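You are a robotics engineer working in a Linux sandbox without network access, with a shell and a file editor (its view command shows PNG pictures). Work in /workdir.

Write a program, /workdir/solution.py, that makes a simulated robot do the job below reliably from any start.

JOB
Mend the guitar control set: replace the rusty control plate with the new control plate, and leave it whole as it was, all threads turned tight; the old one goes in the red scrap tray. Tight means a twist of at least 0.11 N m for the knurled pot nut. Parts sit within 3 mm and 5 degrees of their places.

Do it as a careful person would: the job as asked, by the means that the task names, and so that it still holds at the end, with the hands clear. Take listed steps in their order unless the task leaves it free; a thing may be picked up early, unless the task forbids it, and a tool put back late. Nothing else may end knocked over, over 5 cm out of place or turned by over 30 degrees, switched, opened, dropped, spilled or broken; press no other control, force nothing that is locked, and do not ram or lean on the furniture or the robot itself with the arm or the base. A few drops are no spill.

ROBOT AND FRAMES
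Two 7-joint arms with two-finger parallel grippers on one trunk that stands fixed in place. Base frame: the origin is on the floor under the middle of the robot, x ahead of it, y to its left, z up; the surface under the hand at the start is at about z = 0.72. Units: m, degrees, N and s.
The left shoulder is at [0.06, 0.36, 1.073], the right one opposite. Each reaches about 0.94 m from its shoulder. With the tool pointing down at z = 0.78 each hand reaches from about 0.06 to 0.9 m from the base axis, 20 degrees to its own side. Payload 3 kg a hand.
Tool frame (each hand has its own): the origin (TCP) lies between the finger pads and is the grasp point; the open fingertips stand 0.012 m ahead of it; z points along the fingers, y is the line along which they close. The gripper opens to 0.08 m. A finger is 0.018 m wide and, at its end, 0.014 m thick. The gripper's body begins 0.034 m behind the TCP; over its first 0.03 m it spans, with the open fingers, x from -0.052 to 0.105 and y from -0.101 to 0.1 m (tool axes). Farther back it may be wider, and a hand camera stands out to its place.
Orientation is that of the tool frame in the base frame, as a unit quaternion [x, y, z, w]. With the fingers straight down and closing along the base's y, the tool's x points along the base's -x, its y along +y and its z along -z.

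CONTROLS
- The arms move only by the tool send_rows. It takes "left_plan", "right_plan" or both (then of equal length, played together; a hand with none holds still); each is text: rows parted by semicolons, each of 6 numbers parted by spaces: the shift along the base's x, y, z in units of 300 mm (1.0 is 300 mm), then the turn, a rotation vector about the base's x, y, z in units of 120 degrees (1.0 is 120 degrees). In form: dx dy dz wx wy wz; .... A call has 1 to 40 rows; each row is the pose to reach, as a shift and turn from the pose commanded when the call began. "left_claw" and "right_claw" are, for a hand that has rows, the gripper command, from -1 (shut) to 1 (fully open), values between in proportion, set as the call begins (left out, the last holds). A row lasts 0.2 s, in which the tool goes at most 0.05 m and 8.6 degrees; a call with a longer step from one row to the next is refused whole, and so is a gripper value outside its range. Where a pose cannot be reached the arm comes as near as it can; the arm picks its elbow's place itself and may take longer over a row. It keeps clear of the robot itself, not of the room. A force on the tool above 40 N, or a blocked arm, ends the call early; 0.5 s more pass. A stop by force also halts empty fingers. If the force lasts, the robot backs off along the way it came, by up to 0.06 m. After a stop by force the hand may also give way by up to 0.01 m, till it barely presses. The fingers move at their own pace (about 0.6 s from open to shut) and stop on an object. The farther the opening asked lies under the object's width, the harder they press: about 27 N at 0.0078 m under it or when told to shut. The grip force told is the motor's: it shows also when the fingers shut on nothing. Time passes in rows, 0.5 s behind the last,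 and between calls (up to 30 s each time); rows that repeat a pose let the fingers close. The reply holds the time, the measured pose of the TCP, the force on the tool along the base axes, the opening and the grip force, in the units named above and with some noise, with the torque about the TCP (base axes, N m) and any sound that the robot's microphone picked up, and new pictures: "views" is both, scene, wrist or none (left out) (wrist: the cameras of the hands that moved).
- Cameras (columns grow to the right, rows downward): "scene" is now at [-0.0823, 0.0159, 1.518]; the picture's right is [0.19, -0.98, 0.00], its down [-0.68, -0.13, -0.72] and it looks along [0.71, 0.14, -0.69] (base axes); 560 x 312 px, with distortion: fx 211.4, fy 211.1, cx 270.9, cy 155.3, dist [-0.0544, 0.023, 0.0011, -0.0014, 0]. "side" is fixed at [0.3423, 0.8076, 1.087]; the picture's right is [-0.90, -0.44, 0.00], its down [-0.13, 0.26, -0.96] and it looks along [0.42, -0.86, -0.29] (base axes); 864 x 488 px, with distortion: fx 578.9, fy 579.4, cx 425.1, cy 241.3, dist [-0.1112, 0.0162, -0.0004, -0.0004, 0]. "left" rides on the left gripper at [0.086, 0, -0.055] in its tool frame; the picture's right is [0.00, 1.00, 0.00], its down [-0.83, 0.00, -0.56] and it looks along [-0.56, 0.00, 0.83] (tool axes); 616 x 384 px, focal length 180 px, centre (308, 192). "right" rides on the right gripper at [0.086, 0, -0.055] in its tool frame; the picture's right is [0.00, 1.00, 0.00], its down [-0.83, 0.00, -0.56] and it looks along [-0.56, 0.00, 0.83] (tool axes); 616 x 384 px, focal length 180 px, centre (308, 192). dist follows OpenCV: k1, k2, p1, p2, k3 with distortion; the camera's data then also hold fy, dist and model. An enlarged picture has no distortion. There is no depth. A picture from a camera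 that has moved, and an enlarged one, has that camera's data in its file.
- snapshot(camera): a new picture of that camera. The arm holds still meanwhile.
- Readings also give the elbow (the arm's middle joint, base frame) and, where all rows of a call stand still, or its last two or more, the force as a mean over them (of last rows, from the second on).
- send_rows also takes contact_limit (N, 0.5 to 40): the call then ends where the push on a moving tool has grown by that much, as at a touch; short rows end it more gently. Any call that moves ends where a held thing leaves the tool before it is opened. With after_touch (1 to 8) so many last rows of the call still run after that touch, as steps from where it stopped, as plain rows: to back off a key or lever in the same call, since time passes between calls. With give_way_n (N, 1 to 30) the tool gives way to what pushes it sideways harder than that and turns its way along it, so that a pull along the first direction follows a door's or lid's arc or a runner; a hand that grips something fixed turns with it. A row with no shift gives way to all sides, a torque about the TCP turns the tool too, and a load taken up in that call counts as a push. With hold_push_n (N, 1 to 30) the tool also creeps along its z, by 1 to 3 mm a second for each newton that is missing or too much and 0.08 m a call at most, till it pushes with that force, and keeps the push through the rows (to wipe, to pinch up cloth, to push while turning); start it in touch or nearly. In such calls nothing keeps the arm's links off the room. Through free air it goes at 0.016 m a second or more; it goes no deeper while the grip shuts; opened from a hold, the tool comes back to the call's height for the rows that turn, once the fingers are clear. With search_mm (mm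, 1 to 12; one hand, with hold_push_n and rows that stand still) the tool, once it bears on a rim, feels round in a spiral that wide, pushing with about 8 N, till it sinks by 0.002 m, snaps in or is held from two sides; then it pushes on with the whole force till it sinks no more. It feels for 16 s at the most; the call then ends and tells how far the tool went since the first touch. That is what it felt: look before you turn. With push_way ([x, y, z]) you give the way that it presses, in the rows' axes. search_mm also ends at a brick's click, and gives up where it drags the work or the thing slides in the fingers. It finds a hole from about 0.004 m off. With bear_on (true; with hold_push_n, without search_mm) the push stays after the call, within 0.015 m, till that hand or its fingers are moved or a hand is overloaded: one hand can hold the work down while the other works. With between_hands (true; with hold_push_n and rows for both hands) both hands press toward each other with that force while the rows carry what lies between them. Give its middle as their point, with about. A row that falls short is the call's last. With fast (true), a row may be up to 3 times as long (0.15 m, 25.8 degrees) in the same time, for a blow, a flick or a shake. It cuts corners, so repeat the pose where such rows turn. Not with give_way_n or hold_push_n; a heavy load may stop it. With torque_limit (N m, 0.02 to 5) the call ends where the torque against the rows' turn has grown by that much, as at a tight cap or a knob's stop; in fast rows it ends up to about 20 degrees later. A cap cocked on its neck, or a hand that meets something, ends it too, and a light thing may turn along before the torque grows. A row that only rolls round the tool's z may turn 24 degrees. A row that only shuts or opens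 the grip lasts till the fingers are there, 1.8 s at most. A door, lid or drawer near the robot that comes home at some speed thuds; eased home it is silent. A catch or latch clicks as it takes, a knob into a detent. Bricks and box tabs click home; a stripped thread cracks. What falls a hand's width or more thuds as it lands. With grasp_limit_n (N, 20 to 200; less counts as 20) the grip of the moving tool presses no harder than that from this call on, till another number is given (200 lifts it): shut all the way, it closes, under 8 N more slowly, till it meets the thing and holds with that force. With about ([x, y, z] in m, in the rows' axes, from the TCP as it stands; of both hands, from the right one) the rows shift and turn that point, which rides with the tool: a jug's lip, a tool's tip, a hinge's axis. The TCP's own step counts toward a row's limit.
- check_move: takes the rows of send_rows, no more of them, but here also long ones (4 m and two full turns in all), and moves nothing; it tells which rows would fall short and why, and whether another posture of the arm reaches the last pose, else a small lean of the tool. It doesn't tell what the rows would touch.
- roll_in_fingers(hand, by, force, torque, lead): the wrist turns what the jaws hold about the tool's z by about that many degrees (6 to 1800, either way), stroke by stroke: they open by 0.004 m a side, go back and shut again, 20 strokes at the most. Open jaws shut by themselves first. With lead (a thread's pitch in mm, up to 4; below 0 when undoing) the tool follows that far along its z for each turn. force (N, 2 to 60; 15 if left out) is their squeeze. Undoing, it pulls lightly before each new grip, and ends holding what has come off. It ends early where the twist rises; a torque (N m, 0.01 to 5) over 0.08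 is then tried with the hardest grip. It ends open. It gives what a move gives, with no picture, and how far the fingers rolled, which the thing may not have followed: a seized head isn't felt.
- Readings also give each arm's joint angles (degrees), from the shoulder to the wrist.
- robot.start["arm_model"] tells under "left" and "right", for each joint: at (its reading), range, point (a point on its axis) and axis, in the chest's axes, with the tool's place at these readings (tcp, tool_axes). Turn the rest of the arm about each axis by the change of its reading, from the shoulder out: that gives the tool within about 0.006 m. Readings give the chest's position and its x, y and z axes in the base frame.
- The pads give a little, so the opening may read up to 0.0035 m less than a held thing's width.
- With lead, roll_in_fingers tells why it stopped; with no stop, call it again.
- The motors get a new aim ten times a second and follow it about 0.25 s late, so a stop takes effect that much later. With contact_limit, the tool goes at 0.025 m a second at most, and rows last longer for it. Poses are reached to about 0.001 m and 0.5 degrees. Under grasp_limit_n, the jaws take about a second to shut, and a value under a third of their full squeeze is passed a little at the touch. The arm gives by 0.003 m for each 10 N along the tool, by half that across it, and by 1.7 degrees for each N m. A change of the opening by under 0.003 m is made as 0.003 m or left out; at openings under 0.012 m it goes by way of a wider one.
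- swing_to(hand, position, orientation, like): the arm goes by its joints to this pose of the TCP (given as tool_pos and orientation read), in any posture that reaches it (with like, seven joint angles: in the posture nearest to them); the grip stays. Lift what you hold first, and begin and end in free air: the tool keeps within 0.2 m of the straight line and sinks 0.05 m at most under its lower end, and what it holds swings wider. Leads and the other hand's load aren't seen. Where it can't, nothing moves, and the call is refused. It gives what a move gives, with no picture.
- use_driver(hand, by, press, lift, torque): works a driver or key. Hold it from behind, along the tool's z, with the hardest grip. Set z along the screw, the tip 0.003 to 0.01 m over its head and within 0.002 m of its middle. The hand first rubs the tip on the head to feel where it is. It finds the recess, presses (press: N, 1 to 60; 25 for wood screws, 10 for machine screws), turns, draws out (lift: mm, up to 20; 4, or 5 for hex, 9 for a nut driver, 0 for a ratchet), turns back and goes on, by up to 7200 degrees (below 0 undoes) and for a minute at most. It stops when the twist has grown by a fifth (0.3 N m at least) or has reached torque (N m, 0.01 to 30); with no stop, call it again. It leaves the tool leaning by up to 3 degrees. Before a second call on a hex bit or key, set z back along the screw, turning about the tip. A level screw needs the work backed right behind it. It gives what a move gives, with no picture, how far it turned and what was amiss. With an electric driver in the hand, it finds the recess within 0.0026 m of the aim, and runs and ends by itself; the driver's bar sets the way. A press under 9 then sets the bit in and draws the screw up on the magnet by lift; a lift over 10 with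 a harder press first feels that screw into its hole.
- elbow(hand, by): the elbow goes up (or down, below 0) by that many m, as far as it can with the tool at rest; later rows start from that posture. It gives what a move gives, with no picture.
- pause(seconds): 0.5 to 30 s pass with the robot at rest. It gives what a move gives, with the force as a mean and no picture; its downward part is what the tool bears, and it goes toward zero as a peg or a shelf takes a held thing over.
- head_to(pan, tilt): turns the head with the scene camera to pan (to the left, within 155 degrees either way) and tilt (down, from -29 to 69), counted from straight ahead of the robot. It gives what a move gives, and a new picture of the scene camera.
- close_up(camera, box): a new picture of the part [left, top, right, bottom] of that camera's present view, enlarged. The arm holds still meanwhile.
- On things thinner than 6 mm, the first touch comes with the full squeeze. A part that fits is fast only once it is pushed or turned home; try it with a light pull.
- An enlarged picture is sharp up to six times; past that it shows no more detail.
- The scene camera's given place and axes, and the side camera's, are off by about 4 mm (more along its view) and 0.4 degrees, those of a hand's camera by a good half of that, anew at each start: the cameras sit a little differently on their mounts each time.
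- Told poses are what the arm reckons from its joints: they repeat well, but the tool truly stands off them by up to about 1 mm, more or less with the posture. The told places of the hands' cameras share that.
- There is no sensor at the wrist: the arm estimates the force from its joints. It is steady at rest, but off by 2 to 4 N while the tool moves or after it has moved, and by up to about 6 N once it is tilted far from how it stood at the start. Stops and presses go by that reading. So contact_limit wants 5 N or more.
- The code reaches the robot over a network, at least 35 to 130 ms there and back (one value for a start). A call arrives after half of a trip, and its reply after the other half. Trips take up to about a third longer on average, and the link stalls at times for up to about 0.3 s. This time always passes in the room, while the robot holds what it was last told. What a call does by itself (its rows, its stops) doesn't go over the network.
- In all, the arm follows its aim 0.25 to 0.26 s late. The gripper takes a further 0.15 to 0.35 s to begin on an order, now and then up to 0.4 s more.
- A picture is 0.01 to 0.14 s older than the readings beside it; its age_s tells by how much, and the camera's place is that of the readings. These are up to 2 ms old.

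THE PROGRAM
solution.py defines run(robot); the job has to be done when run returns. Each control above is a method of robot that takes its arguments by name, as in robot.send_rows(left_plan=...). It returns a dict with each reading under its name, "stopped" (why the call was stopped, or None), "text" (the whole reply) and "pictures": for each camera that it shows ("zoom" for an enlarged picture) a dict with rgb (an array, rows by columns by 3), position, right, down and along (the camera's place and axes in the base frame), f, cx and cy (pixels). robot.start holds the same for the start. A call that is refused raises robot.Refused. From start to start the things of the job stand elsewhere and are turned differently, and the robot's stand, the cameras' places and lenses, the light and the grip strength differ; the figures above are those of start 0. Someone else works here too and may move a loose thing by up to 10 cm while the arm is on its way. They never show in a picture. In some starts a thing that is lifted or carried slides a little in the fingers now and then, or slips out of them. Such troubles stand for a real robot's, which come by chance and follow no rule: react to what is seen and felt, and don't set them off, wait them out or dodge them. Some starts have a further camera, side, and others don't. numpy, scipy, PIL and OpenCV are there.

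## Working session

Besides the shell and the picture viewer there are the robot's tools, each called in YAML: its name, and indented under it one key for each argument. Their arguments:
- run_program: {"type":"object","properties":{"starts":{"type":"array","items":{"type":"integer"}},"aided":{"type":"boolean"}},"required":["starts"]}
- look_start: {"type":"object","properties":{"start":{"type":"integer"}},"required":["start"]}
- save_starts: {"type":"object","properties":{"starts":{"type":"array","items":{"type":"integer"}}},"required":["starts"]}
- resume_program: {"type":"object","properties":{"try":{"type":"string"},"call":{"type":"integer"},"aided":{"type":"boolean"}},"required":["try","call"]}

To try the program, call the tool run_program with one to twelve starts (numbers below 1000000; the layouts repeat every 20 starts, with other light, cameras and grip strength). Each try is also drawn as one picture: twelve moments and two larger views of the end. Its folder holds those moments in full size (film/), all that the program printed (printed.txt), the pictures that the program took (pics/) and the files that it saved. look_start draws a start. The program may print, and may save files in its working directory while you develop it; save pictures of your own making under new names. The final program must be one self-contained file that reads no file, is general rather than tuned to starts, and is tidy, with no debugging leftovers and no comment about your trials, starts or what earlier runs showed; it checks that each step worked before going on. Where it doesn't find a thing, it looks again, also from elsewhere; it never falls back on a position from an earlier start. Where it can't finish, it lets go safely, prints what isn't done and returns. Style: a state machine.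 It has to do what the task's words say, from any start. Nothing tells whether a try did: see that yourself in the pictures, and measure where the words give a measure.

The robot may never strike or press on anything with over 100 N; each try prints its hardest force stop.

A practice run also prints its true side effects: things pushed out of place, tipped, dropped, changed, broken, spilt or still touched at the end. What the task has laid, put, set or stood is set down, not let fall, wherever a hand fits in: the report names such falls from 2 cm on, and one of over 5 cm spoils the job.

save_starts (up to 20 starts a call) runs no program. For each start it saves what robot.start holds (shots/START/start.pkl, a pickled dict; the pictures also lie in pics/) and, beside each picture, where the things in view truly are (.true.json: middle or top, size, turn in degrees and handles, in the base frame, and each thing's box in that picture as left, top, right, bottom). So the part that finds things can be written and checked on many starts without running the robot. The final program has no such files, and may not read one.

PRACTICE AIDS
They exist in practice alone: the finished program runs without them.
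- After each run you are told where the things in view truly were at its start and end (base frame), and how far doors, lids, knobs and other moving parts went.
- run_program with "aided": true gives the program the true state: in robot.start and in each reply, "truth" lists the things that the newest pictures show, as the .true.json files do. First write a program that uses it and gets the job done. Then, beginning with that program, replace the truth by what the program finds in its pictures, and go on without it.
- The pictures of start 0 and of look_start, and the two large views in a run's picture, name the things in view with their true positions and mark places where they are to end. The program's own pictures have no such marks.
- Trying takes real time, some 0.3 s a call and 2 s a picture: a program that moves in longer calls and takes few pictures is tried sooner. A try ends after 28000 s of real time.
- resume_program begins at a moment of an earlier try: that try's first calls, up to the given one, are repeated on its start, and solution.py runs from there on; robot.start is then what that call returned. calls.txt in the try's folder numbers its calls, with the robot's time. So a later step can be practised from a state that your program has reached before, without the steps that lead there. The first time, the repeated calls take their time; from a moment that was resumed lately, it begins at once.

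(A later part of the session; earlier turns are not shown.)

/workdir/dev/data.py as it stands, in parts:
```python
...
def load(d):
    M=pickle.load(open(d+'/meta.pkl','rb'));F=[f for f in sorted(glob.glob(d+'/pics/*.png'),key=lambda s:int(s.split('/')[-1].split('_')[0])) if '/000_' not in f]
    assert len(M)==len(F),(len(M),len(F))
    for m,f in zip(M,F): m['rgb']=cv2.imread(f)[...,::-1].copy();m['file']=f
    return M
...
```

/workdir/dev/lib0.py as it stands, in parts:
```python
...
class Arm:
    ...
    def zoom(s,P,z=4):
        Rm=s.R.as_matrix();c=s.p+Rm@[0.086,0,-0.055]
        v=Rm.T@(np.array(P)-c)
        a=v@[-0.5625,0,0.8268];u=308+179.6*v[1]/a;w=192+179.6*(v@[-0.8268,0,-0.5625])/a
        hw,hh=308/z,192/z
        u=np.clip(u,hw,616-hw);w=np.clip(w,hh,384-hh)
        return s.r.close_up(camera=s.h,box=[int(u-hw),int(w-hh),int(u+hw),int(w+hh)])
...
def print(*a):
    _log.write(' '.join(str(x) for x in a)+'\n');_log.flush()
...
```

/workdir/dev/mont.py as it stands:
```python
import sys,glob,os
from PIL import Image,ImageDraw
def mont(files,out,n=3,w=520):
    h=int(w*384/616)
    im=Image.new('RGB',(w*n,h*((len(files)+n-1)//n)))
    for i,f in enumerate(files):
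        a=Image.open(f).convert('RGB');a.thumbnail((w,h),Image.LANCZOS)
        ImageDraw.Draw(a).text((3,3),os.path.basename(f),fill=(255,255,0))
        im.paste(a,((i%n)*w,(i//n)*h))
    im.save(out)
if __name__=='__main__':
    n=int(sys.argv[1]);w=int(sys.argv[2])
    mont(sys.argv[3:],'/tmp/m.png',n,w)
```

run_program:
  starts: [312,313,314,315,316,317,318,319,320,321,322,323]

```text
start 312: the program ran to its end; ended at 907 s after 544 calls; force stops 0; side effects: none; picture: runs/064_start312/film.png
truly, at the start (base frame, m): new control plate middle [0.595, 0.165, 0.739], turned -90.0 degrees; knurled pot nut middle [0.635, -0.034, 0.775], turned -90.0 degrees; knurled control knob middle [0.635, -0.034, 0.79], turned -90.0 degrees; knurled pot nut middle [0.635, -0.088, 0.775], turned -90.0 degrees; knurled control knob middle [0.635, -0.088, 0.79], turned -90.0 degrees; rusty control plate middle [0.635, -0.03, 0.771], turned -90.0 degrees; scrap tray top [0.645, -0.23, 0.733], turned -90.0 degrees; red scrap tray middle [0.645, -0.23, 0.74], turned -90.0 degrees; harness holder middle [0.635, -0.03, 0.761], turned -90.0 degrees; repair parts board middle [0.645, -0.03, 0.729], turned -90.0 degrees
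truly, at the end (base frame, m): new control plate middle [0.636, -0.029, 0.771], turned -91.0 degrees; knurled pot nut middle [0.636, -0.033, 0.775], turned -105.0 degrees; knurled control knob middle [0.636, -0.033, 0.79], turned -101.0 degrees; knurled pot nut middle [0.635, -0.087, 0.775], turned -118.0 degrees; knurled control knob middle [0.635, -0.087, 0.79], turned -111.0 degrees; rusty control plate middle [0.646, -0.23, 0.734], turned 180.0 degrees; scrap tray top [0.646, -0.23, 0.733], turned -90.0 degrees; red scrap tray middle [0.646, -0.23, 0.74], turned -90.0 degrees; blue flannel middle [0.78, -0.451, 0.737], its own corners [[0.75, -0.378, 0.721], [0.706, -0.479, 0.722], [0.803, -0.547, 0.727], [0.854, -0.371, 0.723]], 30% lying open
The new plate is on, the nuts are tight, the knobs are fast and the rusty plate is in the tray.

start 313: the program ran to its end; ended at 858 s after 497 calls; force stops 0; side effects: none; picture: runs/064_start313/film.png
truly, at the start (base frame, m): new control plate middle [0.645, 0.265, 0.739], turned -90.0 degrees; knurled pot nut middle [0.685, 0.066, 0.775], turned -90.0 degrees; knurled control knob middle [0.685, 0.066, 0.79], turned -90.0 degrees; knurled pot nut middle [0.685, 0.012, 0.775], turned -90.0 degrees; knurled control knob middle [0.685, 0.012, 0.79], turned -90.0 degrees; rusty control plate middle [0.685, 0.07, 0.771], turned -90.0 degrees; scrap tray top [0.695, -0.13, 0.733], turned -90.0 degrees; red scrap tray middle [0.695, -0.13, 0.74], turned -90.0 degrees; blue flannel middle [0.83, -0.351, 0.737], its own corners [[0.8, -0.278, 0.721], [0.756, -0.379, 0.722], [0.853, -0.447, 0.727], [0.904, -0.271, 0.723]], 30% lying open; harness holder middle [0.685, 0.07, 0.761],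 turned -90.0 degrees; repair parts board middle [0.695, 0.07, 0.729], turned -90.0 degrees; repair leaflet middle [0.935, 0.046, 0.853], turned -93.0 degrees
truly, at the end (base frame, m): new control plate middle [0.686, 0.069, 0.771], turned -90.0 degrees; knurled pot nut middle [0.686, 0.065, 0.775], turned 139.0 degrees; knurled control knob middle [0.686, 0.065, 0.79], turned -89.0 degrees; knurled pot nut middle [0.686, 0.011, 0.775], turned 139.0 degrees; knurled control knob middle [0.686, 0.011, 0.79], turned -92.0 degrees; rusty control plate middle [0.688, -0.13, 0.734], turned -179.0 degrees; scrap tray top [0.696, -0.129, 0.733], turned -90.0 degrees
The new plate is on, the nuts are tight, the knobs are fast and the rusty plate is in the tray.

start 314: the program ran to its end; ended at 889 s after 514 calls; force stops 0; side effects: none; picture: runs/064_start314/film.png
truly, at the start (base frame, m): new control plate middle [0.545, 0.215, 0.739], turned -90.0 degrees; knurled pot nut middle [0.585, 0.016, 0.775], turned -90.0 degrees; knurled control knob middle [0.585, 0.016, 0.79], turned -90.0 degrees; knurled pot nut middle [0.585, -0.038, 0.775], turned -90.0 degrees; knurled control knob middle [0.585, -0.038, 0.79], turned -90.0 degrees; rusty control plate middle [0.585, 0.02, 0.771], turned -90.0 degrees; scrap tray top [0.595, -0.18, 0.733], turned -90.0 degrees; red scrap tray middle [0.595, -0.18, 0.74], turned -90.0 degrees; harness holder middle [0.585, 0.02, 0.761], turned -90.0 degrees; repair parts board middle [0.595, 0.02, 0.729], turned -90.0 degrees; blue flannel middle [0.73, -0.401, 0.737], its own corners [[0.7, -0.328, 0.721], [0.656, -0.429, 0.722], [0.753, -0.497, 0.727], [0.804, -0.321, 0.723]], 30% lying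 open; repair leaflet middle [0.846, -0.014, 0.853], turned -95.0 degrees
truly, at the end (base frame, m): new control plate middle [0.587, 0.017, 0.771], turned -89.0 degrees; knurled pot nut middle [0.586, 0.014, 0.775], turned -87.0 degrees; knurled control knob middle [0.586, 0.014, 0.79], turned -89.0 degrees; knurled pot nut middle [0.587, -0.04, 0.775], turned -101.0 degrees; knurled control knob middle [0.587, -0.04, 0.79], turned -67.0 degrees; rusty control plate middle [0.597, -0.179, 0.734], turned 180.0 degrees; scrap tray top [0.595, -0.18, 0.733], turned -90.0 degrees; blue flannel middle [0.73, -0.401, 0.737], its own corners [[0.7, -0.328, 0.721], [0.656, -0.429, 0.722], [0.753, -0.497, 0.727], [0.804, -0.321, 0.723]], 30% lying open; red scrap tray middle [0.595, -0.18, 0.74], turned -90.0 degrees
The new plate is on, the nuts are tight, the knobs are fast and the rusty plate is in the tray.

start 315: the program ran to its end; ended at 834 s after 494 calls; force stops 0; side effects: none; picture: runs/064_start315/film.png
truly, at the start (base frame, m): new control plate middle [0.695, 0.165, 0.739], turned -90.0 degrees; knurled pot nut middle [0.735, -0.034, 0.775], turned -90.0 degrees; knurled control knob middle [0.735, -0.034, 0.79], turned -90.0 degrees; knurled pot nut middle [0.735, -0.088, 0.775], turned -90.0 degrees; knurled control knob middle [0.735, -0.088, 0.79], turned -90.0 degrees; rusty control plate middle [0.735, -0.03, 0.771], turned -90.0 degrees; scrap tray top [0.745, -0.23, 0.733], turned -90.0 degrees; harness holder middle [0.735, -0.03, 0.761], turned -90.0 degrees; repair parts board middle [0.745, -0.03, 0.729], turned -90.0 degrees; red scrap tray middle [0.745, -0.23, 0.74], turned -90.0 degrees; blue flannel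 middle [0.88, -0.451, 0.737], its own corners [[0.85, -0.378, 0.721], [0.806, -0.479, 0.722], [0.903, -0.547, 0.727], [0.954, -0.371, 0.723]], 30% lying open
truly, at the end (base frame, m): new control plate middle [0.734, -0.031, 0.771], turned -90.0 degrees; knurled pot nut middle [0.734, -0.035, 0.775], turned -109.0 degrees; knurled control knob middle [0.734, -0.035, 0.79], turned -89.0 degrees; knurled pot nut middle [0.733, -0.089, 0.775], turned -110.0 degrees; knurled control knob middle [0.733, -0.089, 0.79], turned -86.0 degrees; rusty control plate middle [0.745, -0.231, 0.734], turned 180.0 degrees; scrap tray top [0.745, -0.23, 0.733], turned -90.0 degrees
The new plate is on, the nuts are tight, the knobs are fast and the rusty plate is in the tray.

start 316: the program ran to its end; ended at 855 s after 500 calls; force stops 0; side effects: none; picture: runs/064_start316/film.png
truly, at the start (base frame, m): new control plate middle [0.545, 0.215, 0.739], turned -90.0 degrees; knurled pot nut middle [0.585, 0.016, 0.775], turned -90.0 degrees; knurled control knob middle [0.585, 0.016, 0.79], turned -90.0 degrees; knurled pot nut middle [0.585, -0.038, 0.775], turned -90.0 degrees; knurled control knob middle [0.585, -0.038, 0.79], turned -90.0 degrees; rusty control plate middle [0.585, 0.02, 0.771], turned -90.0 degrees; scrap tray top [0.595, -0.18, 0.733], turned -90.0 degrees; red scrap tray middle [0.595, -0.18, 0.74], turned -90.0 degrees; harness holder middle [0.585, 0.02, 0.761], turned -90.0 degrees; repair parts board middle [0.595, 0.02, 0.729], turned -90.0 degrees; blue flannel middle [0.73, -0.401, 0.737], its own corners [[0.7, -0.328, 0.721], [0.656, -0.429, 0.722], [0.753, -0.497, 0.727], [0.804, -0.321, 0.723]], 30%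 lying open; repair leaflet middle [0.844, -0.091, 0.853], turned -83.0 degrees
truly, at the end (base frame, m): new control plate middle [0.586, 0.018, 0.771], turned -90.0 degrees; knurled pot nut middle [0.586, 0.014, 0.775], turned 114.0 degrees; knurled control knob middle [0.586, 0.014, 0.79], turned -89.0 degrees; knurled pot nut middle [0.586, -0.04, 0.775], turned -105.0 degrees; knurled control knob middle [0.586, -0.04, 0.79], turned -91.0 degrees; rusty control plate middle [0.594, -0.18, 0.734], turned 180.0 degrees; scrap tray top [0.595, -0.18, 0.733], turned -90.0 degrees; blue flannel middle [0.73, -0.401, 0.737], its own corners [[0.7, -0.328, 0.721], [0.656, -0.429, 0.722], [0.753, -0.497, 0.727], [0.804, -0.321, 0.723]], 30% lying open; red scrap tray middle [0.595, -0.18, 0.74], turned -90.0 degrees
The new plate is on, the nuts are tight, the knobs are fast and the rusty plate is in the tray.

start 317: the program ran to its end; ended at 859 s after 500 calls; force stops 0; side effects: none; picture: runs/064_start317/film.png
truly, at the start (base frame, m): new control plate middle [0.545, 0.215, 0.739], turned -90.0 degrees; knurled pot nut middle [0.585, 0.016, 0.775], turned -90.0 degrees; knurled control knob middle [0.585, 0.016, 0.79], turned -90.0 degrees; knurled pot nut middle [0.585, -0.038, 0.775], turned -90.0 degrees; knurled control knob middle [0.585, -0.038, 0.79], turned -90.0 degrees; rusty control plate middle [0.585, 0.02, 0.771], turned -90.0 degrees; scrap tray top [0.595, -0.18, 0.733], turned -90.0 degrees; red scrap tray middle [0.595, -0.18, 0.74], turned -90.0 degrees; harness holder middle [0.585, 0.02, 0.761], turned -90.0 degrees; repair parts board middle [0.595, 0.02, 0.729], turned -90.0 degrees; blue flannel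 middle [0.73, -0.401, 0.737], its own corners [[0.7, -0.328, 0.721], [0.656, -0.429, 0.722], [0.753, -0.497, 0.727], [0.804, -0.321, 0.723]], 30% lying open; repair leaflet middle [0.841, -0.041, 0.853], turned -93.0 degrees; red tape gun middle [0.93, 0.446, 0.749], turned -90.0 degrees
truly, at the end (base frame, m): new control plate middle [0.586, 0.018, 0.771], turned -89.0 degrees; knurled pot nut middle [0.586, 0.014, 0.775], turned -120.0 degrees; knurled control knob middle [0.586, 0.014, 0.79], turned -87.0 degrees; knurled pot nut middle [0.587, -0.04, 0.775], turned -101.0 degrees; knurled control knob middle [0.587, -0.04, 0.79], turned -89.0 degrees; rusty control plate middle [0.593, -0.18, 0.734], turned -180.0 degrees; scrap tray top [0.595, -0.18, 0.733], turned -90.0 degrees; blue flannel middle [0.73, -0.401, 0.737], its own corners [[0.7, -0.328, 0.721], [0.656, -0.429, 0.722], [0.753, -0.497, 0.727], [0.804, -0.321, 0.723]], 30% lying open; red scrap tray middle [0.595, -0.18, 0.74], turned -90.0 degrees
The new plate is on, the nuts are tight, the knobs are fast and the rusty plate is in the tray.

start 318: the program ran to its end; ended at 848 s after 488 calls; force stops 0; side effects: none; picture: runs/064_start318/film.png
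truly, at the start (base frame, m): new control plate middle [0.595, 0.165, 0.739], turned -90.0 degrees; knurled pot nut middle [0.635, -0.034, 0.775], turned -90.0 degrees; knurled control knob middle [0.635, -0.034, 0.79], turned -90.0 degrees; knurled pot nut middle [0.635, -0.088, 0.775], turned -90.0 degrees; knurled control knob middle [0.635, -0.088, 0.79], turned -90.0 degrees; rusty control plate middle [0.635, -0.03, 0.771], turned -90.0 degrees; scrap tray top [0.645, -0.23, 0.733], turned -90.0 degrees; red scrap tray middle [0.645, -0.23, 0.74], turned -90.0 degrees; harness holder middle [0.635, -0.03, 0.761], turned -90.0 degrees; repair parts board middle [0.645, -0.03, 0.729], turned -90.0 degrees; blue flannel middle [0.78, -0.451, 0.737], its own corners [[0.75, -0.378, 0.721], [0.706, -0.479, 0.722], [0.803, -0.547, 0.727], [0.854, -0.371, 0.723]], 30% lying open; repair leaflet middle [0.887, -0.136, 0.853], turned -85.0 degrees
truly, at the end (base frame, m): new control plate middle [0.635, -0.029, 0.771], turned -91.0 degrees; knurled pot nut middle [0.635, -0.033, 0.775], turned -118.0 degrees; knurled control knob middle [0.635, -0.033, 0.79], turned -89.0 degrees; knurled pot nut middle [0.634, -0.087, 0.775], turned -105.0 degrees; knurled control knob middle [0.634, -0.087, 0.79], turned -88.0 degrees; rusty control plate middle [0.642, -0.229, 0.734], turned 180.0 degrees; scrap tray top [0.646, -0.23, 0.733], turned -90.0 degrees; red scrap tray middle [0.646, -0.23, 0.74], turned -90.0 degrees; blue flannel middle [0.78, -0.451, 0.737], its own corners [[0.75, -0.378, 0.721], [0.706, -0.479, 0.722], [0.803, -0.547, 0.727], [0.854, -0.371, 0.723]], 30% lying open
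The new plate is on, the nuts are tight, the knobs are fast and the rusty plate is in the tray.

start 319: the program ran to its end; ended at 874 s after 511 calls; force stops 0; side effects: none; picture: runs/064_start319/film.png
truly, at the start (base frame, m): new control plate middle [0.645, 0.165, 0.739], turned -90.0 degrees; knurled pot nut middle [0.685, -0.034, 0.775], turned -90.0 degrees; knurled control knob middle [0.685, -0.034, 0.79], turned -90.0 degrees; knurled pot nut middle [0.685, -0.088, 0.775], turned -90.0 degrees; knurled control knob middle [0.685, -0.088, 0.79], turned -90.0 degrees; rusty control plate middle [0.685, -0.03, 0.771], turned -90.0 degrees; scrap tray top [0.695, -0.23, 0.733], turned -90.0 degrees; harness holder middle [0.685, -0.03, 0.761], turned -90.0 degrees; red scrap tray middle [0.695, -0.23, 0.74], turned -90.0 degrees; repair parts board middle [0.695, -0.03, 0.729], turned -90.0 degrees
truly, at the end (base frame, m): new control plate middle [0.684, -0.034, 0.771], turned -89.0 degrees; knurled pot nut middle [0.684, -0.038, 0.775], turned -103.0 degrees; knurled control knob middle [0.684, -0.038, 0.79], turned -93.0 degrees; knurled pot nut middle [0.685, -0.092, 0.775], turned 164.0 degrees; knurled control knob middle [0.685, -0.092, 0.79], turned -92.0 degrees; rusty control plate middle [0.695, -0.23, 0.734], turned 180.0 degrees; scrap tray top [0.695, -0.23, 0.733], turned -90.0 degrees; red scrap tray middle [0.695, -0.23, 0.74], turned -90.0 degrees
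The new plate is on, the nuts are tight, the knobs are fast and the rusty plate is in the tray.

start 320: the program ran to its end; ended at 818 s after 491 calls; force stops 0; side effects: none; picture: runs/064_start320/film.png
truly, at the start (base frame, m): new control plate middle [0.695, 0.315, 0.739], turned -90.0 degrees; knurled pot nut middle [0.735, 0.116, 0.775], turned -90.0 degrees; knurled control knob middle [0.735, 0.116, 0.79], turned -90.0 degrees; knurled pot nut middle [0.735, 0.062, 0.775], turned -90.0 degrees; knurled control knob middle [0.735, 0.062, 0.79], turned -90.0 degrees; rusty control plate middle [0.735, 0.12, 0.771], turned -90.0 degrees; scrap tray top [0.745, -0.08, 0.733], turned -90.0 degrees; red scrap tray middle [0.745, -0.08, 0.74], turned -90.0 degrees; harness holder middle [0.735, 0.12, 0.761], turned -90.0 degrees; repair parts board middle [0.745, 0.12, 0.729], turned -90.0 degrees; blue flannel middle [0.88, -0.301, 0.737], its own corners [[0.85, -0.228, 0.721], [0.806, -0.328, 0.722], [0.903, -0.397, 0.727], [0.954, -0.221, 0.723]], 30% lying open; repair leaflet middle [0.989, 0.063, 0.853], turned -91.0 degrees
truly, at the end (base frame, m): new control plate middle [0.735, 0.118, 0.771], turned -90.0 degrees; knurled pot nut middle [0.735, 0.114, 0.775], turned 144.0 degrees; knurled control knob middle [0.735, 0.114, 0.79], turned -90.0 degrees; knurled pot nut middle [0.735, 0.06, 0.775], turned 141.0 degrees; knurled control knob middle [0.735, 0.06, 0.79], turned -89.0 degrees; rusty control plate middle [0.744, -0.081, 0.734], turned 180.0 degrees; scrap tray top [0.745, -0.08, 0.733], turned -90.0 degrees
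The new plate is on, the nuts are tight, the knobs are fast and the rusty plate is in the tray.

start 321: the program ran to its end; ended at 863 s after 507 calls; force stops 0; side effects: none; picture: runs/064_start321/film.png
truly, at the start (base frame, m): new control plate middle [0.645, 0.115, 0.739], turned -90.0 degrees; knurled pot nut middle [0.685, -0.084, 0.775], turned -90.0 degrees; knurled control knob middle [0.685, -0.084, 0.79], turned -90.0 degrees; knurled pot nut middle [0.685, -0.138, 0.775], turned -90.0 degrees; knurled control knob middle [0.685, -0.138, 0.79], turned -90.0 degrees; rusty control plate middle [0.685, -0.08, 0.771], turned -90.0 degrees; scrap tray top [0.695, -0.28, 0.733], turned -90.0 degrees; red scrap tray middle [0.695, -0.28, 0.74], turned -90.0 degrees; harness holder middle [0.685, -0.08, 0.761], turned -90.0 degrees; repair parts board middle [0.695, -0.08, 0.729], turned -90.0 degrees; blue flannel middle [0.83, -0.501, 0.737], its own corners [[0.8, -0.428, 0.721], [0.756, -0.529, 0.722], [0.853, -0.597, 0.727], [0.904, -0.421, 0.723]], 30% lying open; repair leaflet middle [0.925, -0.046, 0.853], turned -90.0 degrees
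truly, at the end (base frame, m): new control plate middle [0.685, -0.08, 0.771], turned -91.0 degrees; knurled pot nut middle [0.685, -0.084, 0.775], turned -43.0 degrees; knurled control knob middle [0.685, -0.084, 0.79], turned -92.0 degrees; knurled pot nut middle [0.684, -0.138, 0.775], turned 156.0 degrees; knurled control knob middle [0.684, -0.138, 0.79], turned -88.0 degrees; rusty control plate middle [0.696, -0.281, 0.734], turned 180.0 degrees; scrap tray top [0.695, -0.28, 0.733], turned -90.0 degrees; red scrap tray middle [0.695, -0.28, 0.74], turned -90.0 degrees
The new plate is on, the nuts are tight, the knobs are fast and the rusty plate is in the tray.

start 322: the program ran to its end; ended at 922 s after 553 calls; force stops 0; side effects: none; picture: runs/064_start322/film.png
truly, at the start (base frame, m): new control plate middle [0.545, 0.165, 0.739], turned -90.0 degrees; knurled pot nut middle [0.585, -0.034, 0.775], turned -90.0 degrees; knurled control knob middle [0.585, -0.034, 0.79], turned -90.0 degrees; knurled pot nut middle [0.585, -0.088, 0.775], turned -90.0 degrees; knurled control knob middle [0.585, -0.088, 0.79], turned -90.0 degrees; rusty control plate middle [0.585, -0.03, 0.771], turned -90.0 degrees; scrap tray top [0.595, -0.23, 0.733], turned -90.0 degrees; red scrap tray middle [0.595, -0.23, 0.74], turned -90.0 degrees; harness holder middle [0.585, -0.03, 0.761], turned -90.0 degrees; repair leaflet middle [0.844, -0.12, 0.853], turned -89.0 degrees; repair parts board middle [0.595, -0.03, 0.729], turned -90.0 degrees; blue flannel middle [0.73, -0.451, 0.737], its own corners [[0.7, -0.378, 0.721], [0.656, -0.478, 0.722], [0.753, -0.547, 0.727], [0.804, -0.371, 0.723]], 30% lying open; red tape gun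 middle [0.93, 0.396, 0.749], turned -90.0 degrees
truly, at the end (base frame, m): new control plate middle [0.586, -0.03, 0.771], turned -91.0 degrees; knurled pot nut middle [0.585, -0.034, 0.775], turned -115.0 degrees; knurled control knob middle [0.585, -0.034, 0.79], turned -68.0 degrees; knurled pot nut middle [0.585, -0.088, 0.775], turned -142.0 degrees; knurled control knob middle [0.585, -0.088, 0.79], turned -90.0 degrees; rusty control plate middle [0.592, -0.23, 0.734], turned -180.0 degrees; scrap tray top [0.596, -0.23, 0.733], turned -90.0 degrees; red scrap tray middle [0.596, -0.23, 0.74], turned -90.0 degrees; blue flannel middle [0.73, -0.451, 0.737], its own corners [[0.7, -0.378, 0.721], [0.656, -0.478, 0.722], [0.753, -0.547, 0.727], [0.804, -0.371, 0.723]], 30% lying open
The new plate is on, the nuts are tight, the knobs are fast and the rusty plate is in the tray.

start 323: the program ran to its end; ended at 947 s after 578 calls; force stops 0; side effects: none; picture: runs/064_start323/film.png
truly, at the start (base frame, m): new control plate middle [0.695, 0.165, 0.739], turned -90.0 degrees; knurled control knob middle [0.735, -0.034, 0.79], turned -90.0 degrees; knurled control knob middle [0.735, -0.088, 0.79], turned -90.0 degrees; rusty control plate middle [0.735, -0.03, 0.771], turned -90.0 degrees; scrap tray top [0.745, -0.23, 0.733], turned -90.0 degrees; red scrap tray middle [0.745, -0.23, 0.74], turned -90.0 degrees; harness holder middle [0.735, -0.03, 0.761], turned -90.0 degrees; repair parts board middle [0.745, -0.03, 0.729], turned -90.0 degrees
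truly, at the end (base frame, m): new control plate middle [0.734, -0.03, 0.771], turned -90.0 degrees; knurled pot nut middle [0.734, -0.034, 0.775], turned -61.0 degrees; knurled control knob middle [0.734, -0.034, 0.79], turned -121.0 degrees; knurled pot nut middle [0.734, -0.088, 0.775], turned -114.0 degrees; knurled control knob middle [0.734, -0.088, 0.79], turned -91.0 degrees; rusty control plate middle [0.742, -0.23, 0.734], turned -179.0 degrees; scrap tray top [0.746, -0.23, 0.733], turned -90.0 degrees
The new plate is on, the nuts are tight, the knobs are fast and the rusty plate is in the tray.
```

```bash
cd /workdir/runs; for r in 063_start229 063_start225; do echo $r; grep -E "== (pull_knob|park .* knob|pick_up .* knob|fit_knob|press_knob)|fit KNOB" $r/log.txt | sed -E 's/ +/ /g; s/\[ /[/g' | cut -c1-130; done; python3 ../dev/mont.py 2 900 064_start312/film.png 064_start323/film.png; python3 -c "
from PIL import Image
print(Image.open('/workdir/runs/064_start323/film.png').size)"; ls 064_start323/film
```

```text
063_start229
 29 52.3 == pull_knob outer knob
 39 68.7 == park outer knob
 47 83.2 fit KNOB [47] q=0.95 [463.7 -72.3 720. 0. 0. -87.1] d [0.5 -0.3 -9. 0. 0. 2.7] 
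 47 83.2 == pull_knob middle knob
 56 95.6 == park middle knob
 66 107.4 fit KNOB [64, 66] q=0.85 [484.1 14. 729.7 90. 0. -86.8] d [15.4 -1.3 0.7 90. 0. -86.8] 
 432 754.6 == pick_up outer knob
 437 762.9 fit KNOB [437] q=0.99 [463.7 -72.5 720. 0. 0. -86.4] d [0. -0.1 0. 0. 0. 0.7] 
 441 769.6 fit KNOB [441] q=0.80 [464. -72.3 720. 0. 0. -87.4] d [0.3 0.2 0. 0. 0. -1. ] 
 443 773.3 == fit_knob outer knob
 447 776.9 fit KNOB [447] q=0.78 [584.8 -85.8 815.3 0.2 -0.1 -88.4] d [-0.1 0. 0.3 0. 0. 0. ] 
 450 784.8 fit KNOB [450] q=0.68 [585. -85.8 780.7 0.1 -0.1 -88.4] d [-0. -0.1 -0.3 0. 0. 0. ] 
 451 786.1 == press_knob outer knob
 460 799.3 == pick_up middle knob
 464 804.9 fit KNOB [464] q=0.82 [483. 14. 729.7 90. 0. -88.3] d [-1.1 0. 0. 0. 0. -1.5] 
 470 813.7 fit KNOB [470] q=0.65 [482.9 13.5 729.7 90. 0. -90.8] d [-0.1 -0.6 0. 0. 0. -2.5] 
 472 817.5 == park middle knob
 482 833.7 fit KNOB [482] q=0.91 [424.8 -13.2 720. 0. 0. -92.8] d [3.2 1. -9. 0. 0. -1.3] 
 482 833.7 == pick_up middle knob
 487 841.4 fit KNOB [487] q=0.95 [424.8 -13.5 720. 0. 0. -93.6] d [0. -0.3 0. 0. 0. -0.8] 
 494 851.6 fit KNOB [494] q=0.67 [424.9 -13.7 720. 0. 0. -93.1] d [0.1 -0.2 0. 0. 0. 0.4] 
 496 855.3 == fit_knob middle knob
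 500 859.2 fit KNOB [500] q=0.95 [585.4 -31.4 816.3 0.1 -0.2 -92.3] d [-0.1 0. 0.7 0. 0. 0. ] 
 505 867.0 fit KNOB [505] q=0.86 [585.6 -31.5 793.5 -0.2 0.1 -91.9] d [-0. 0. -0.1 0. 0. 0. ] 
 507 871.6 == press_knob middle knob
063_start225
 29 52.2 == pull_knob outer knob
 37 66.3 == park outer knob
 49 81.2 fit KNOB [47, 49] q=1.00 [463.1 -21.2 720. 0. 0. -1.2] d [6. -0. -9. 0. 0. -1.2] 
 49 81.2 == pull_knob middle knob
 59 97.8 == park middle knob
 67 112.9 fit KNOB [67] q=0.99 [436.3 61.7 720. 0. 0. -89. ] d [0.2 0.2 -9. 0. 0. 0.5] 
 462 788.2 == pick_up outer knob
 467 796.1 fit KNOB [467] q=0.95 [462.9 -21.2 720. 0. 0. 1. ] d [-0.1 0. 0. 0. 0. 2.3] 
 473 805.1 fit KNOB [473] q=0.84 [462.9 -21. 720. 0. 0. 5.6] d [-0.1 0.2 0. 0. 0. 4.6] 
 475 808.9 == fit_knob outer knob
 479 812.5 fit KNOB [479] q=0.78 [585. -38.3 815. -0.5 -0.3 3.4] d [-0.1 0. 0.2 0. 0. 0. ] 
 482 820.4 fit KNOB [482] q=0.64 [584.2 -37.6 780.7 0.2 0.2 3.8] d [-0. -0.1 -0.2 0. 0. 0. ] 
 483 821.7 == press_knob outer knob
 492 835.2 == pick_up middle knob
 498 847.8 fit KNOB [498] q=0.84 [436. 61.3 720. 0. 0. -86.5] d [-0.2 -0.4 0. 0. 0. 2.6] 
 505 857.8 fit KNOB [505] q=0.76 [435.4 61.4 720. 0. 0. -87.8] d [-0.6 0.1 0. 0. 0. -1.3] 
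 507 861.5 == fit_knob middle knob
 511 865.5 fit KNOB [511] q=0.82 [583.8 16.6 815.8 0.2 0.3 -90. ] d [-0.1 -0.2 0.4 0. 0. 0. ] 
 516 875.7 fit KNOB [516] q=0.74 [584.7 16. 780.5 0.1 0.3 -90.5] d [-0. -0.1 -0.2 0. 0. 0. ] 
 517 876.8 == press_knob middle knob
(1280, 1000)
00_0s.png
01_37s.png
02_78s.png
03_117s.png
04_167s.png
05_236s.png
06_297s.png
07_411s.png
08_568s.png
09_704s.png
10_823s.png
11_947s.png
```

View /workdir/runs/064_start323/film.png

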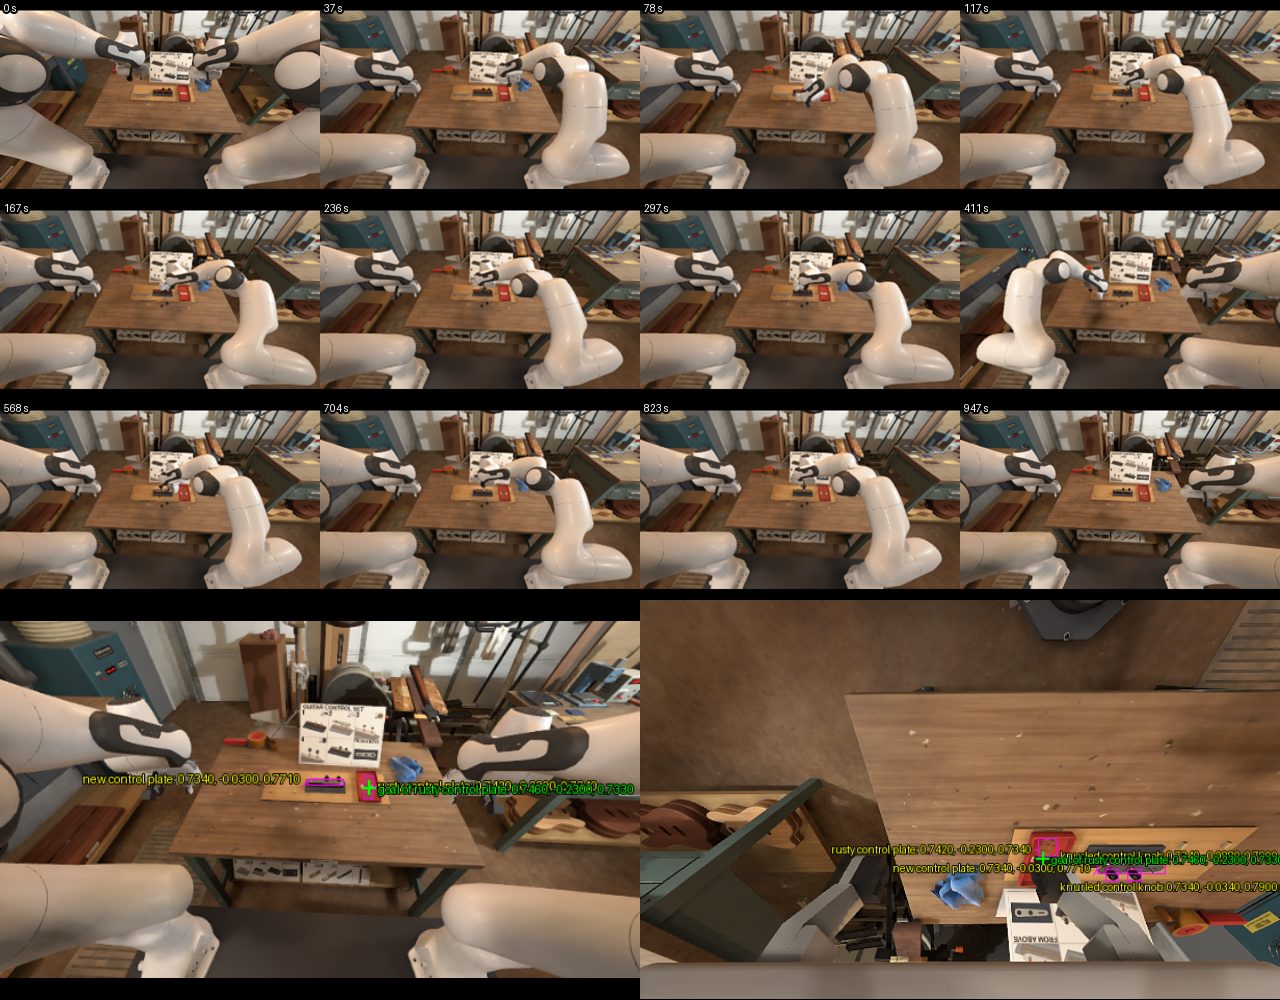

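```bash
cd /workdir/runs; cat > /tmp/ev.py <<'EOF'
import glob,json,os,sys
for d in sorted(glob.glob('/workdir/runs/%s_start*'%sys.argv[1])):
    js=sorted(glob.glob(d+'/pics/*zoom.json'),key=lambda f:int(os.path.basename(f).split('_')[0]))
    fs=[(int(os.path.basename(j).split('_')[0]),json.load(open(j))) for j in js]
    wide=[(i,n) for i,(n,c) in enumerate(fs) if 1.25<c['f']/180<1.35]
    print(d[-3:],len(fs),'wide searches (index,pic):',wide[2:])
EOF
python3 /tmp/ev.py 064; echo; python3 /tmp/ev.py 063; for d in 063_start*; do echo $d $(grep -c "!! SETBACK" $d/log.txt) $(grep "!! SETBACK" $d/log.txt | cut -c24-70 | tr '\n' '|'); done
```

```text
312 86 wide searches (index,pic): [(23, 97)]
313 76 wide searches (index,pic): []
314 78 wide searches (index,pic): [(25, 237)]
315 76 wide searches (index,pic): []
316 76 wide searches (index,pic): []
317 76 wide searches (index,pic): []
318 76 wide searches (index,pic): []
319 76 wide searches (index,pic): []
320 70 wide searches (index,pic): []
321 70 wide searches (index,pic): []
322 90 wide searches (index,pic): [(73, 539), (74, 542), (75, 544), (76, 546)]
323 97 wide searches (index,pic): [(25, 222), (87, 596)]

225 82 wide searches (index,pic): [(16, 57), (48, 322)]
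228 82 wide searches (index,pic): [(27, 256), (28, 258), (29, 260), (31, 273), (32, 275), (33, 277), (35, 289), (36, 291), (37, 294)]
229 82 wide searches (index,pic): [(19, 77)]
230 76 wide searches (index,pic): []
231 80 wide searches (index,pic): [(70, 511)]
232 76 wide searches (index,pic): []
234 76 wide searches (index,pic): []
236 76 wide searches (index,pic): []
240 76 wide searches (index,pic): [(42, 320)]
246 76 wide searches (index,pic): []
247 76 wide searches (index,pic): []
255 76 wide searches (index,pic): []
063_start225 2 park the right hand was stopped on its way|pick_up the outer nut is not where it was|
063_start228 1 scrap_plate the right hand was stopped on its w|
063_start229 1 park the right hand was stopped on its way|
063_start230 0
063_start231 1 pick_up the middle knob is not where it was|
063_start232 0
063_start234 0
063_start236 0
063_start240 2 pick_up the outer nut is not in the fingers|pick_up the outer nut is not where it was|
063_start246 0
063_start247 0
063_start255 0
```

```bash
cd /workdir; wc -l solution.py; python3 -m pyflakes solution.py 2>&1 | head; ls -la solution.py; grep -nE "truth|open\(|pickle|imwrite|np\.load" solution.py | head; ls runs | grep ^064; for s in 312 314 322 323; do echo "== $s"; ls runs/064_start$s; cat runs/064_start$s/printed.txt | head -20; done; cat dev/mont.py
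```

```text
1552 solution.py
python3.13: No module named pyflakes
-rw-r--r-- 1 agent agent 75557 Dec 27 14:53 solution.py
064_start312
064_start313
064_start314
064_start315
064_start316
064_start317
064_start318
064_start319
064_start320
064_start321
064_start322
064_start323
== 312
calls.txt
film
film.png
pics
printed.txt
solution.py
The new plate is on, the nuts are tight, the knobs are fast and the rusty plate is in the tray.
== 314
calls.txt
film
film.png
pics
printed.txt
solution.py
The new plate is on, the nuts are tight, the knobs are fast and the rusty plate is in the tray.
== 322
calls.txt
film
film.png
pics
printed.txt
solution.py
The new plate is on, the nuts are tight, the knobs are fast and the rusty plate is in the tray.
== 323
calls.txt
film
film.png
pics
printed.txt
solution.py
The new plate is on, the nuts are tight, the knobs are fast and the rusty plate is in the tray.
import sys,glob,os
from PIL import Image,ImageDraw
def mont(files,out,n=3,w=520):
    h=int(w*384/616)
    im=Image.new('RGB',(w*n,h*((len(files)+n-1)//n)))
    for i,f in enumerate(files):
        a=Image.open(f).convert('RGB');a.thumbnail((w,h),Image.LANCZOS)
        ImageDraw.Draw(a).text((3,3),os.path.basename(f),fill=(255,255,0))
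        im.paste(a,((i%n)*w,(i//n)*h))
    im.save(out)
if __name__=='__main__':
    n=int(sys.argv[1]);w=int(sys.argv[2])
    mont(sys.argv[3:],'/tmp/m.png',n,w)
```

```bash
cd /workdir; cmp solution.py runs/064_start323/solution.py && echo same; 
f(){ d=runs/064_start$1/pics; ls $d/*.png | awk -F/ -v a=$2 -v b=$3 '{split($NF,x,"_"); n=x[1]+0; if(n>=a&&n<=b)print}'; }
echo 312; f 312 80 102; sed -n 75,100p runs/064_start312/calls.txt | cut -c1-220
echo 314; f 314 215 242; sed -n 215,240p runs/064_start314/calls.txt | cut -c1-220
```

```text
same
312
runs/064_start312/pics/082_zoom.png
runs/064_start312/pics/085_zoom.png
runs/064_start312/pics/097_zoom.png
runs/064_start312/pics/099_zoom.png
runs/064_start312/pics/102_zoom.png
75 121.8 s send_rows
76 123.0 s send_rows
77 124.5 s send_rows
78 124.6 s close_up
79 126.2 s send_rows
80 126.2 s close_up
81 129.6 s send_rows
82 129.7 s close_up
83 134.0 s send_rows
84 134.1 s close_up
85 135.2 s send_rows
86 137.0 s send_rows
87 138.2 s send_rows
88 138.2 s close_up
89 139.7 s send_rows
90 140.8 s send_rows
91 143.2 s send_rows
92 145.2 s send_rows
93 145.9 s send_rows
94 147.2 s send_rows
95 148.3 s send_rows
96 149.5 s send_rows
97 150.7 s send_rows
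98 153.6 s send_rows
99 154.6 s send_rows
100 157.7 s send_rows
314
runs/064_start314/pics/237_zoom.png
runs/064_start314/pics/239_zoom.png
runs/064_start314/pics/241_zoom.png
215 378.6 s send_rows
216 382.0 s send_rows
217 382.1 s close_up
218 387.2 s send_rows
219 387.4 s close_up
220 388.7 s send_rows
221 390.5 s send_rows
222 393.7 s send_rows
223 394.7 s send_rows
224 396.3 s send_rows
225 396.4 s close_up
226 398.1 s send_rows
227 398.2 s close_up
228 400.1 s send_rows
229 402.9 s send_rows
230 406.5 s send_rows
231 406.6 s close_up
232 409.1 s send_rows
233 409.3 s close_up
234 412.1 s send_rows
235 412.2 s close_up
236 415.0 s send_rows
237 415.1 s close_up
238 417.9 s send_rows
239 418.0 s close_up
240 420.8 s send_rows
```

```bash
cd /workdir; 
f(){ d=runs/064_start$1/pics; ls $d/*.png | awk -F/ -v a=$2 -v b=$3 '{split($NF,x,"_"); n=x[1]+0; if(n>=a&&n<=b)print}'; }
echo 322; f 322 520 552; sed -n 518,548p runs/064_start322/calls.txt | cut -c1-200
echo 323; f 323 205 226; sed -n 203,224p runs/064_start323/calls.txt | cut -c1-200;  f 323 578 600; sed -n 576,598p runs/064_start323/calls.txt | cut -c1-200
```

```text
322
runs/064_start322/pics/523_zoom.png
runs/064_start322/pics/527_zoom.png
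runs/064_start322/pics/535_zoom.png
runs/064_start322/pics/537_zoom.png
runs/064_start322/pics/539_zoom.png
runs/064_start322/pics/542_zoom.png
runs/064_start322/pics/544_zoom.png
runs/064_start322/pics/546_zoom.png
runs/064_start322/pics/548_zoom.png
runs/064_start322/pics/550_zoom.png
518 869.9 s send_rows
519 870.0 s close_up
520 871.6 s send_rows
521 873.2 s send_rows
522 874.7 s send_rows
523 877.4 s send_rows
524 877.5 s close_up
525 880.3 s send_rows
526 883.3 s send_rows
527 884.0 s send_rows
528 884.1 s close_up
529 885.2 s send_rows
530 887.5 s send_rows
531 889.1 s send_rows
532 891.1 s send_rows
533 891.3 s close_up
534 891.6 s close_up
535 892.9 s send_rows
536 894.0 s send_rows
537 895.8 s send_rows
538 901.5 s send_rows
539 901.5 s close_up
540 902.6 s send_rows
541 904.0 s send_rows
542 905.1 s send_rows
543 906.3 s send_rows
544 906.4 s close_up
545 907.8 s send_rows
546 909.0 s send_rows
547 910.4 s send_rows
548 914.9 s send_rows
323
runs/064_start323/pics/222_zoom.png
runs/064_start323/pics/225_zoom.png
203 355.0 s close_up
204 360.0 s send_rows
205 360.1 s close_up
206 361.3 s send_rows
207 363.1 s send_rows
208 366.3 s send_rows
209 367.5 s send_rows
210 369.0 s send_rows
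211 369.1 s close_up
212 370.5 s send_rows
213 370.6 s close_up
214 372.5 s send_rows
215 375.6 s send_rows
216 379.6 s send_rows
217 379.6 s close_up
218 382.3 s send_rows
219 382.3 s close_up
220 385.1 s send_rows
221 385.1 s close_up
222 387.9 s send_rows
223 387.9 s close_up
224 390.7 s send_rows
runs/064_start323/pics/580_zoom.png
runs/064_start323/pics/588_zoom.png
runs/064_start323/pics/596_zoom.png
runs/064_start323/pics/598_zoom.png
runs/064_start323/pics/600_zoom.png
576 941.8 s close_up
577 943.3 s send_rows
578 947.1 s send_rows
```

```bash
cd /workdir; 
g(){ d=runs/064_start$1/pics; ls $d/*.png | awk -F/ -v a=$2 '{split($NF,x,"_"); n=x[1]+0; if(n<a)print}' | tail -$3;  ls $d/*.png | awk -F/ -v a=$2 '{split($NF,x,"_"); n=x[1]+0; if(n>=a)print}' | head -$4; }
python3 dev/mont.py 5 380 $(g 312 97 3 2) $(g 314 237 3 2) $(g 323 222 3 2) $(g 323 596 3 2) $(g 322 539 3 2); cp /tmp/m.png /tmp/m_events.png
```

```text
(no output)
```

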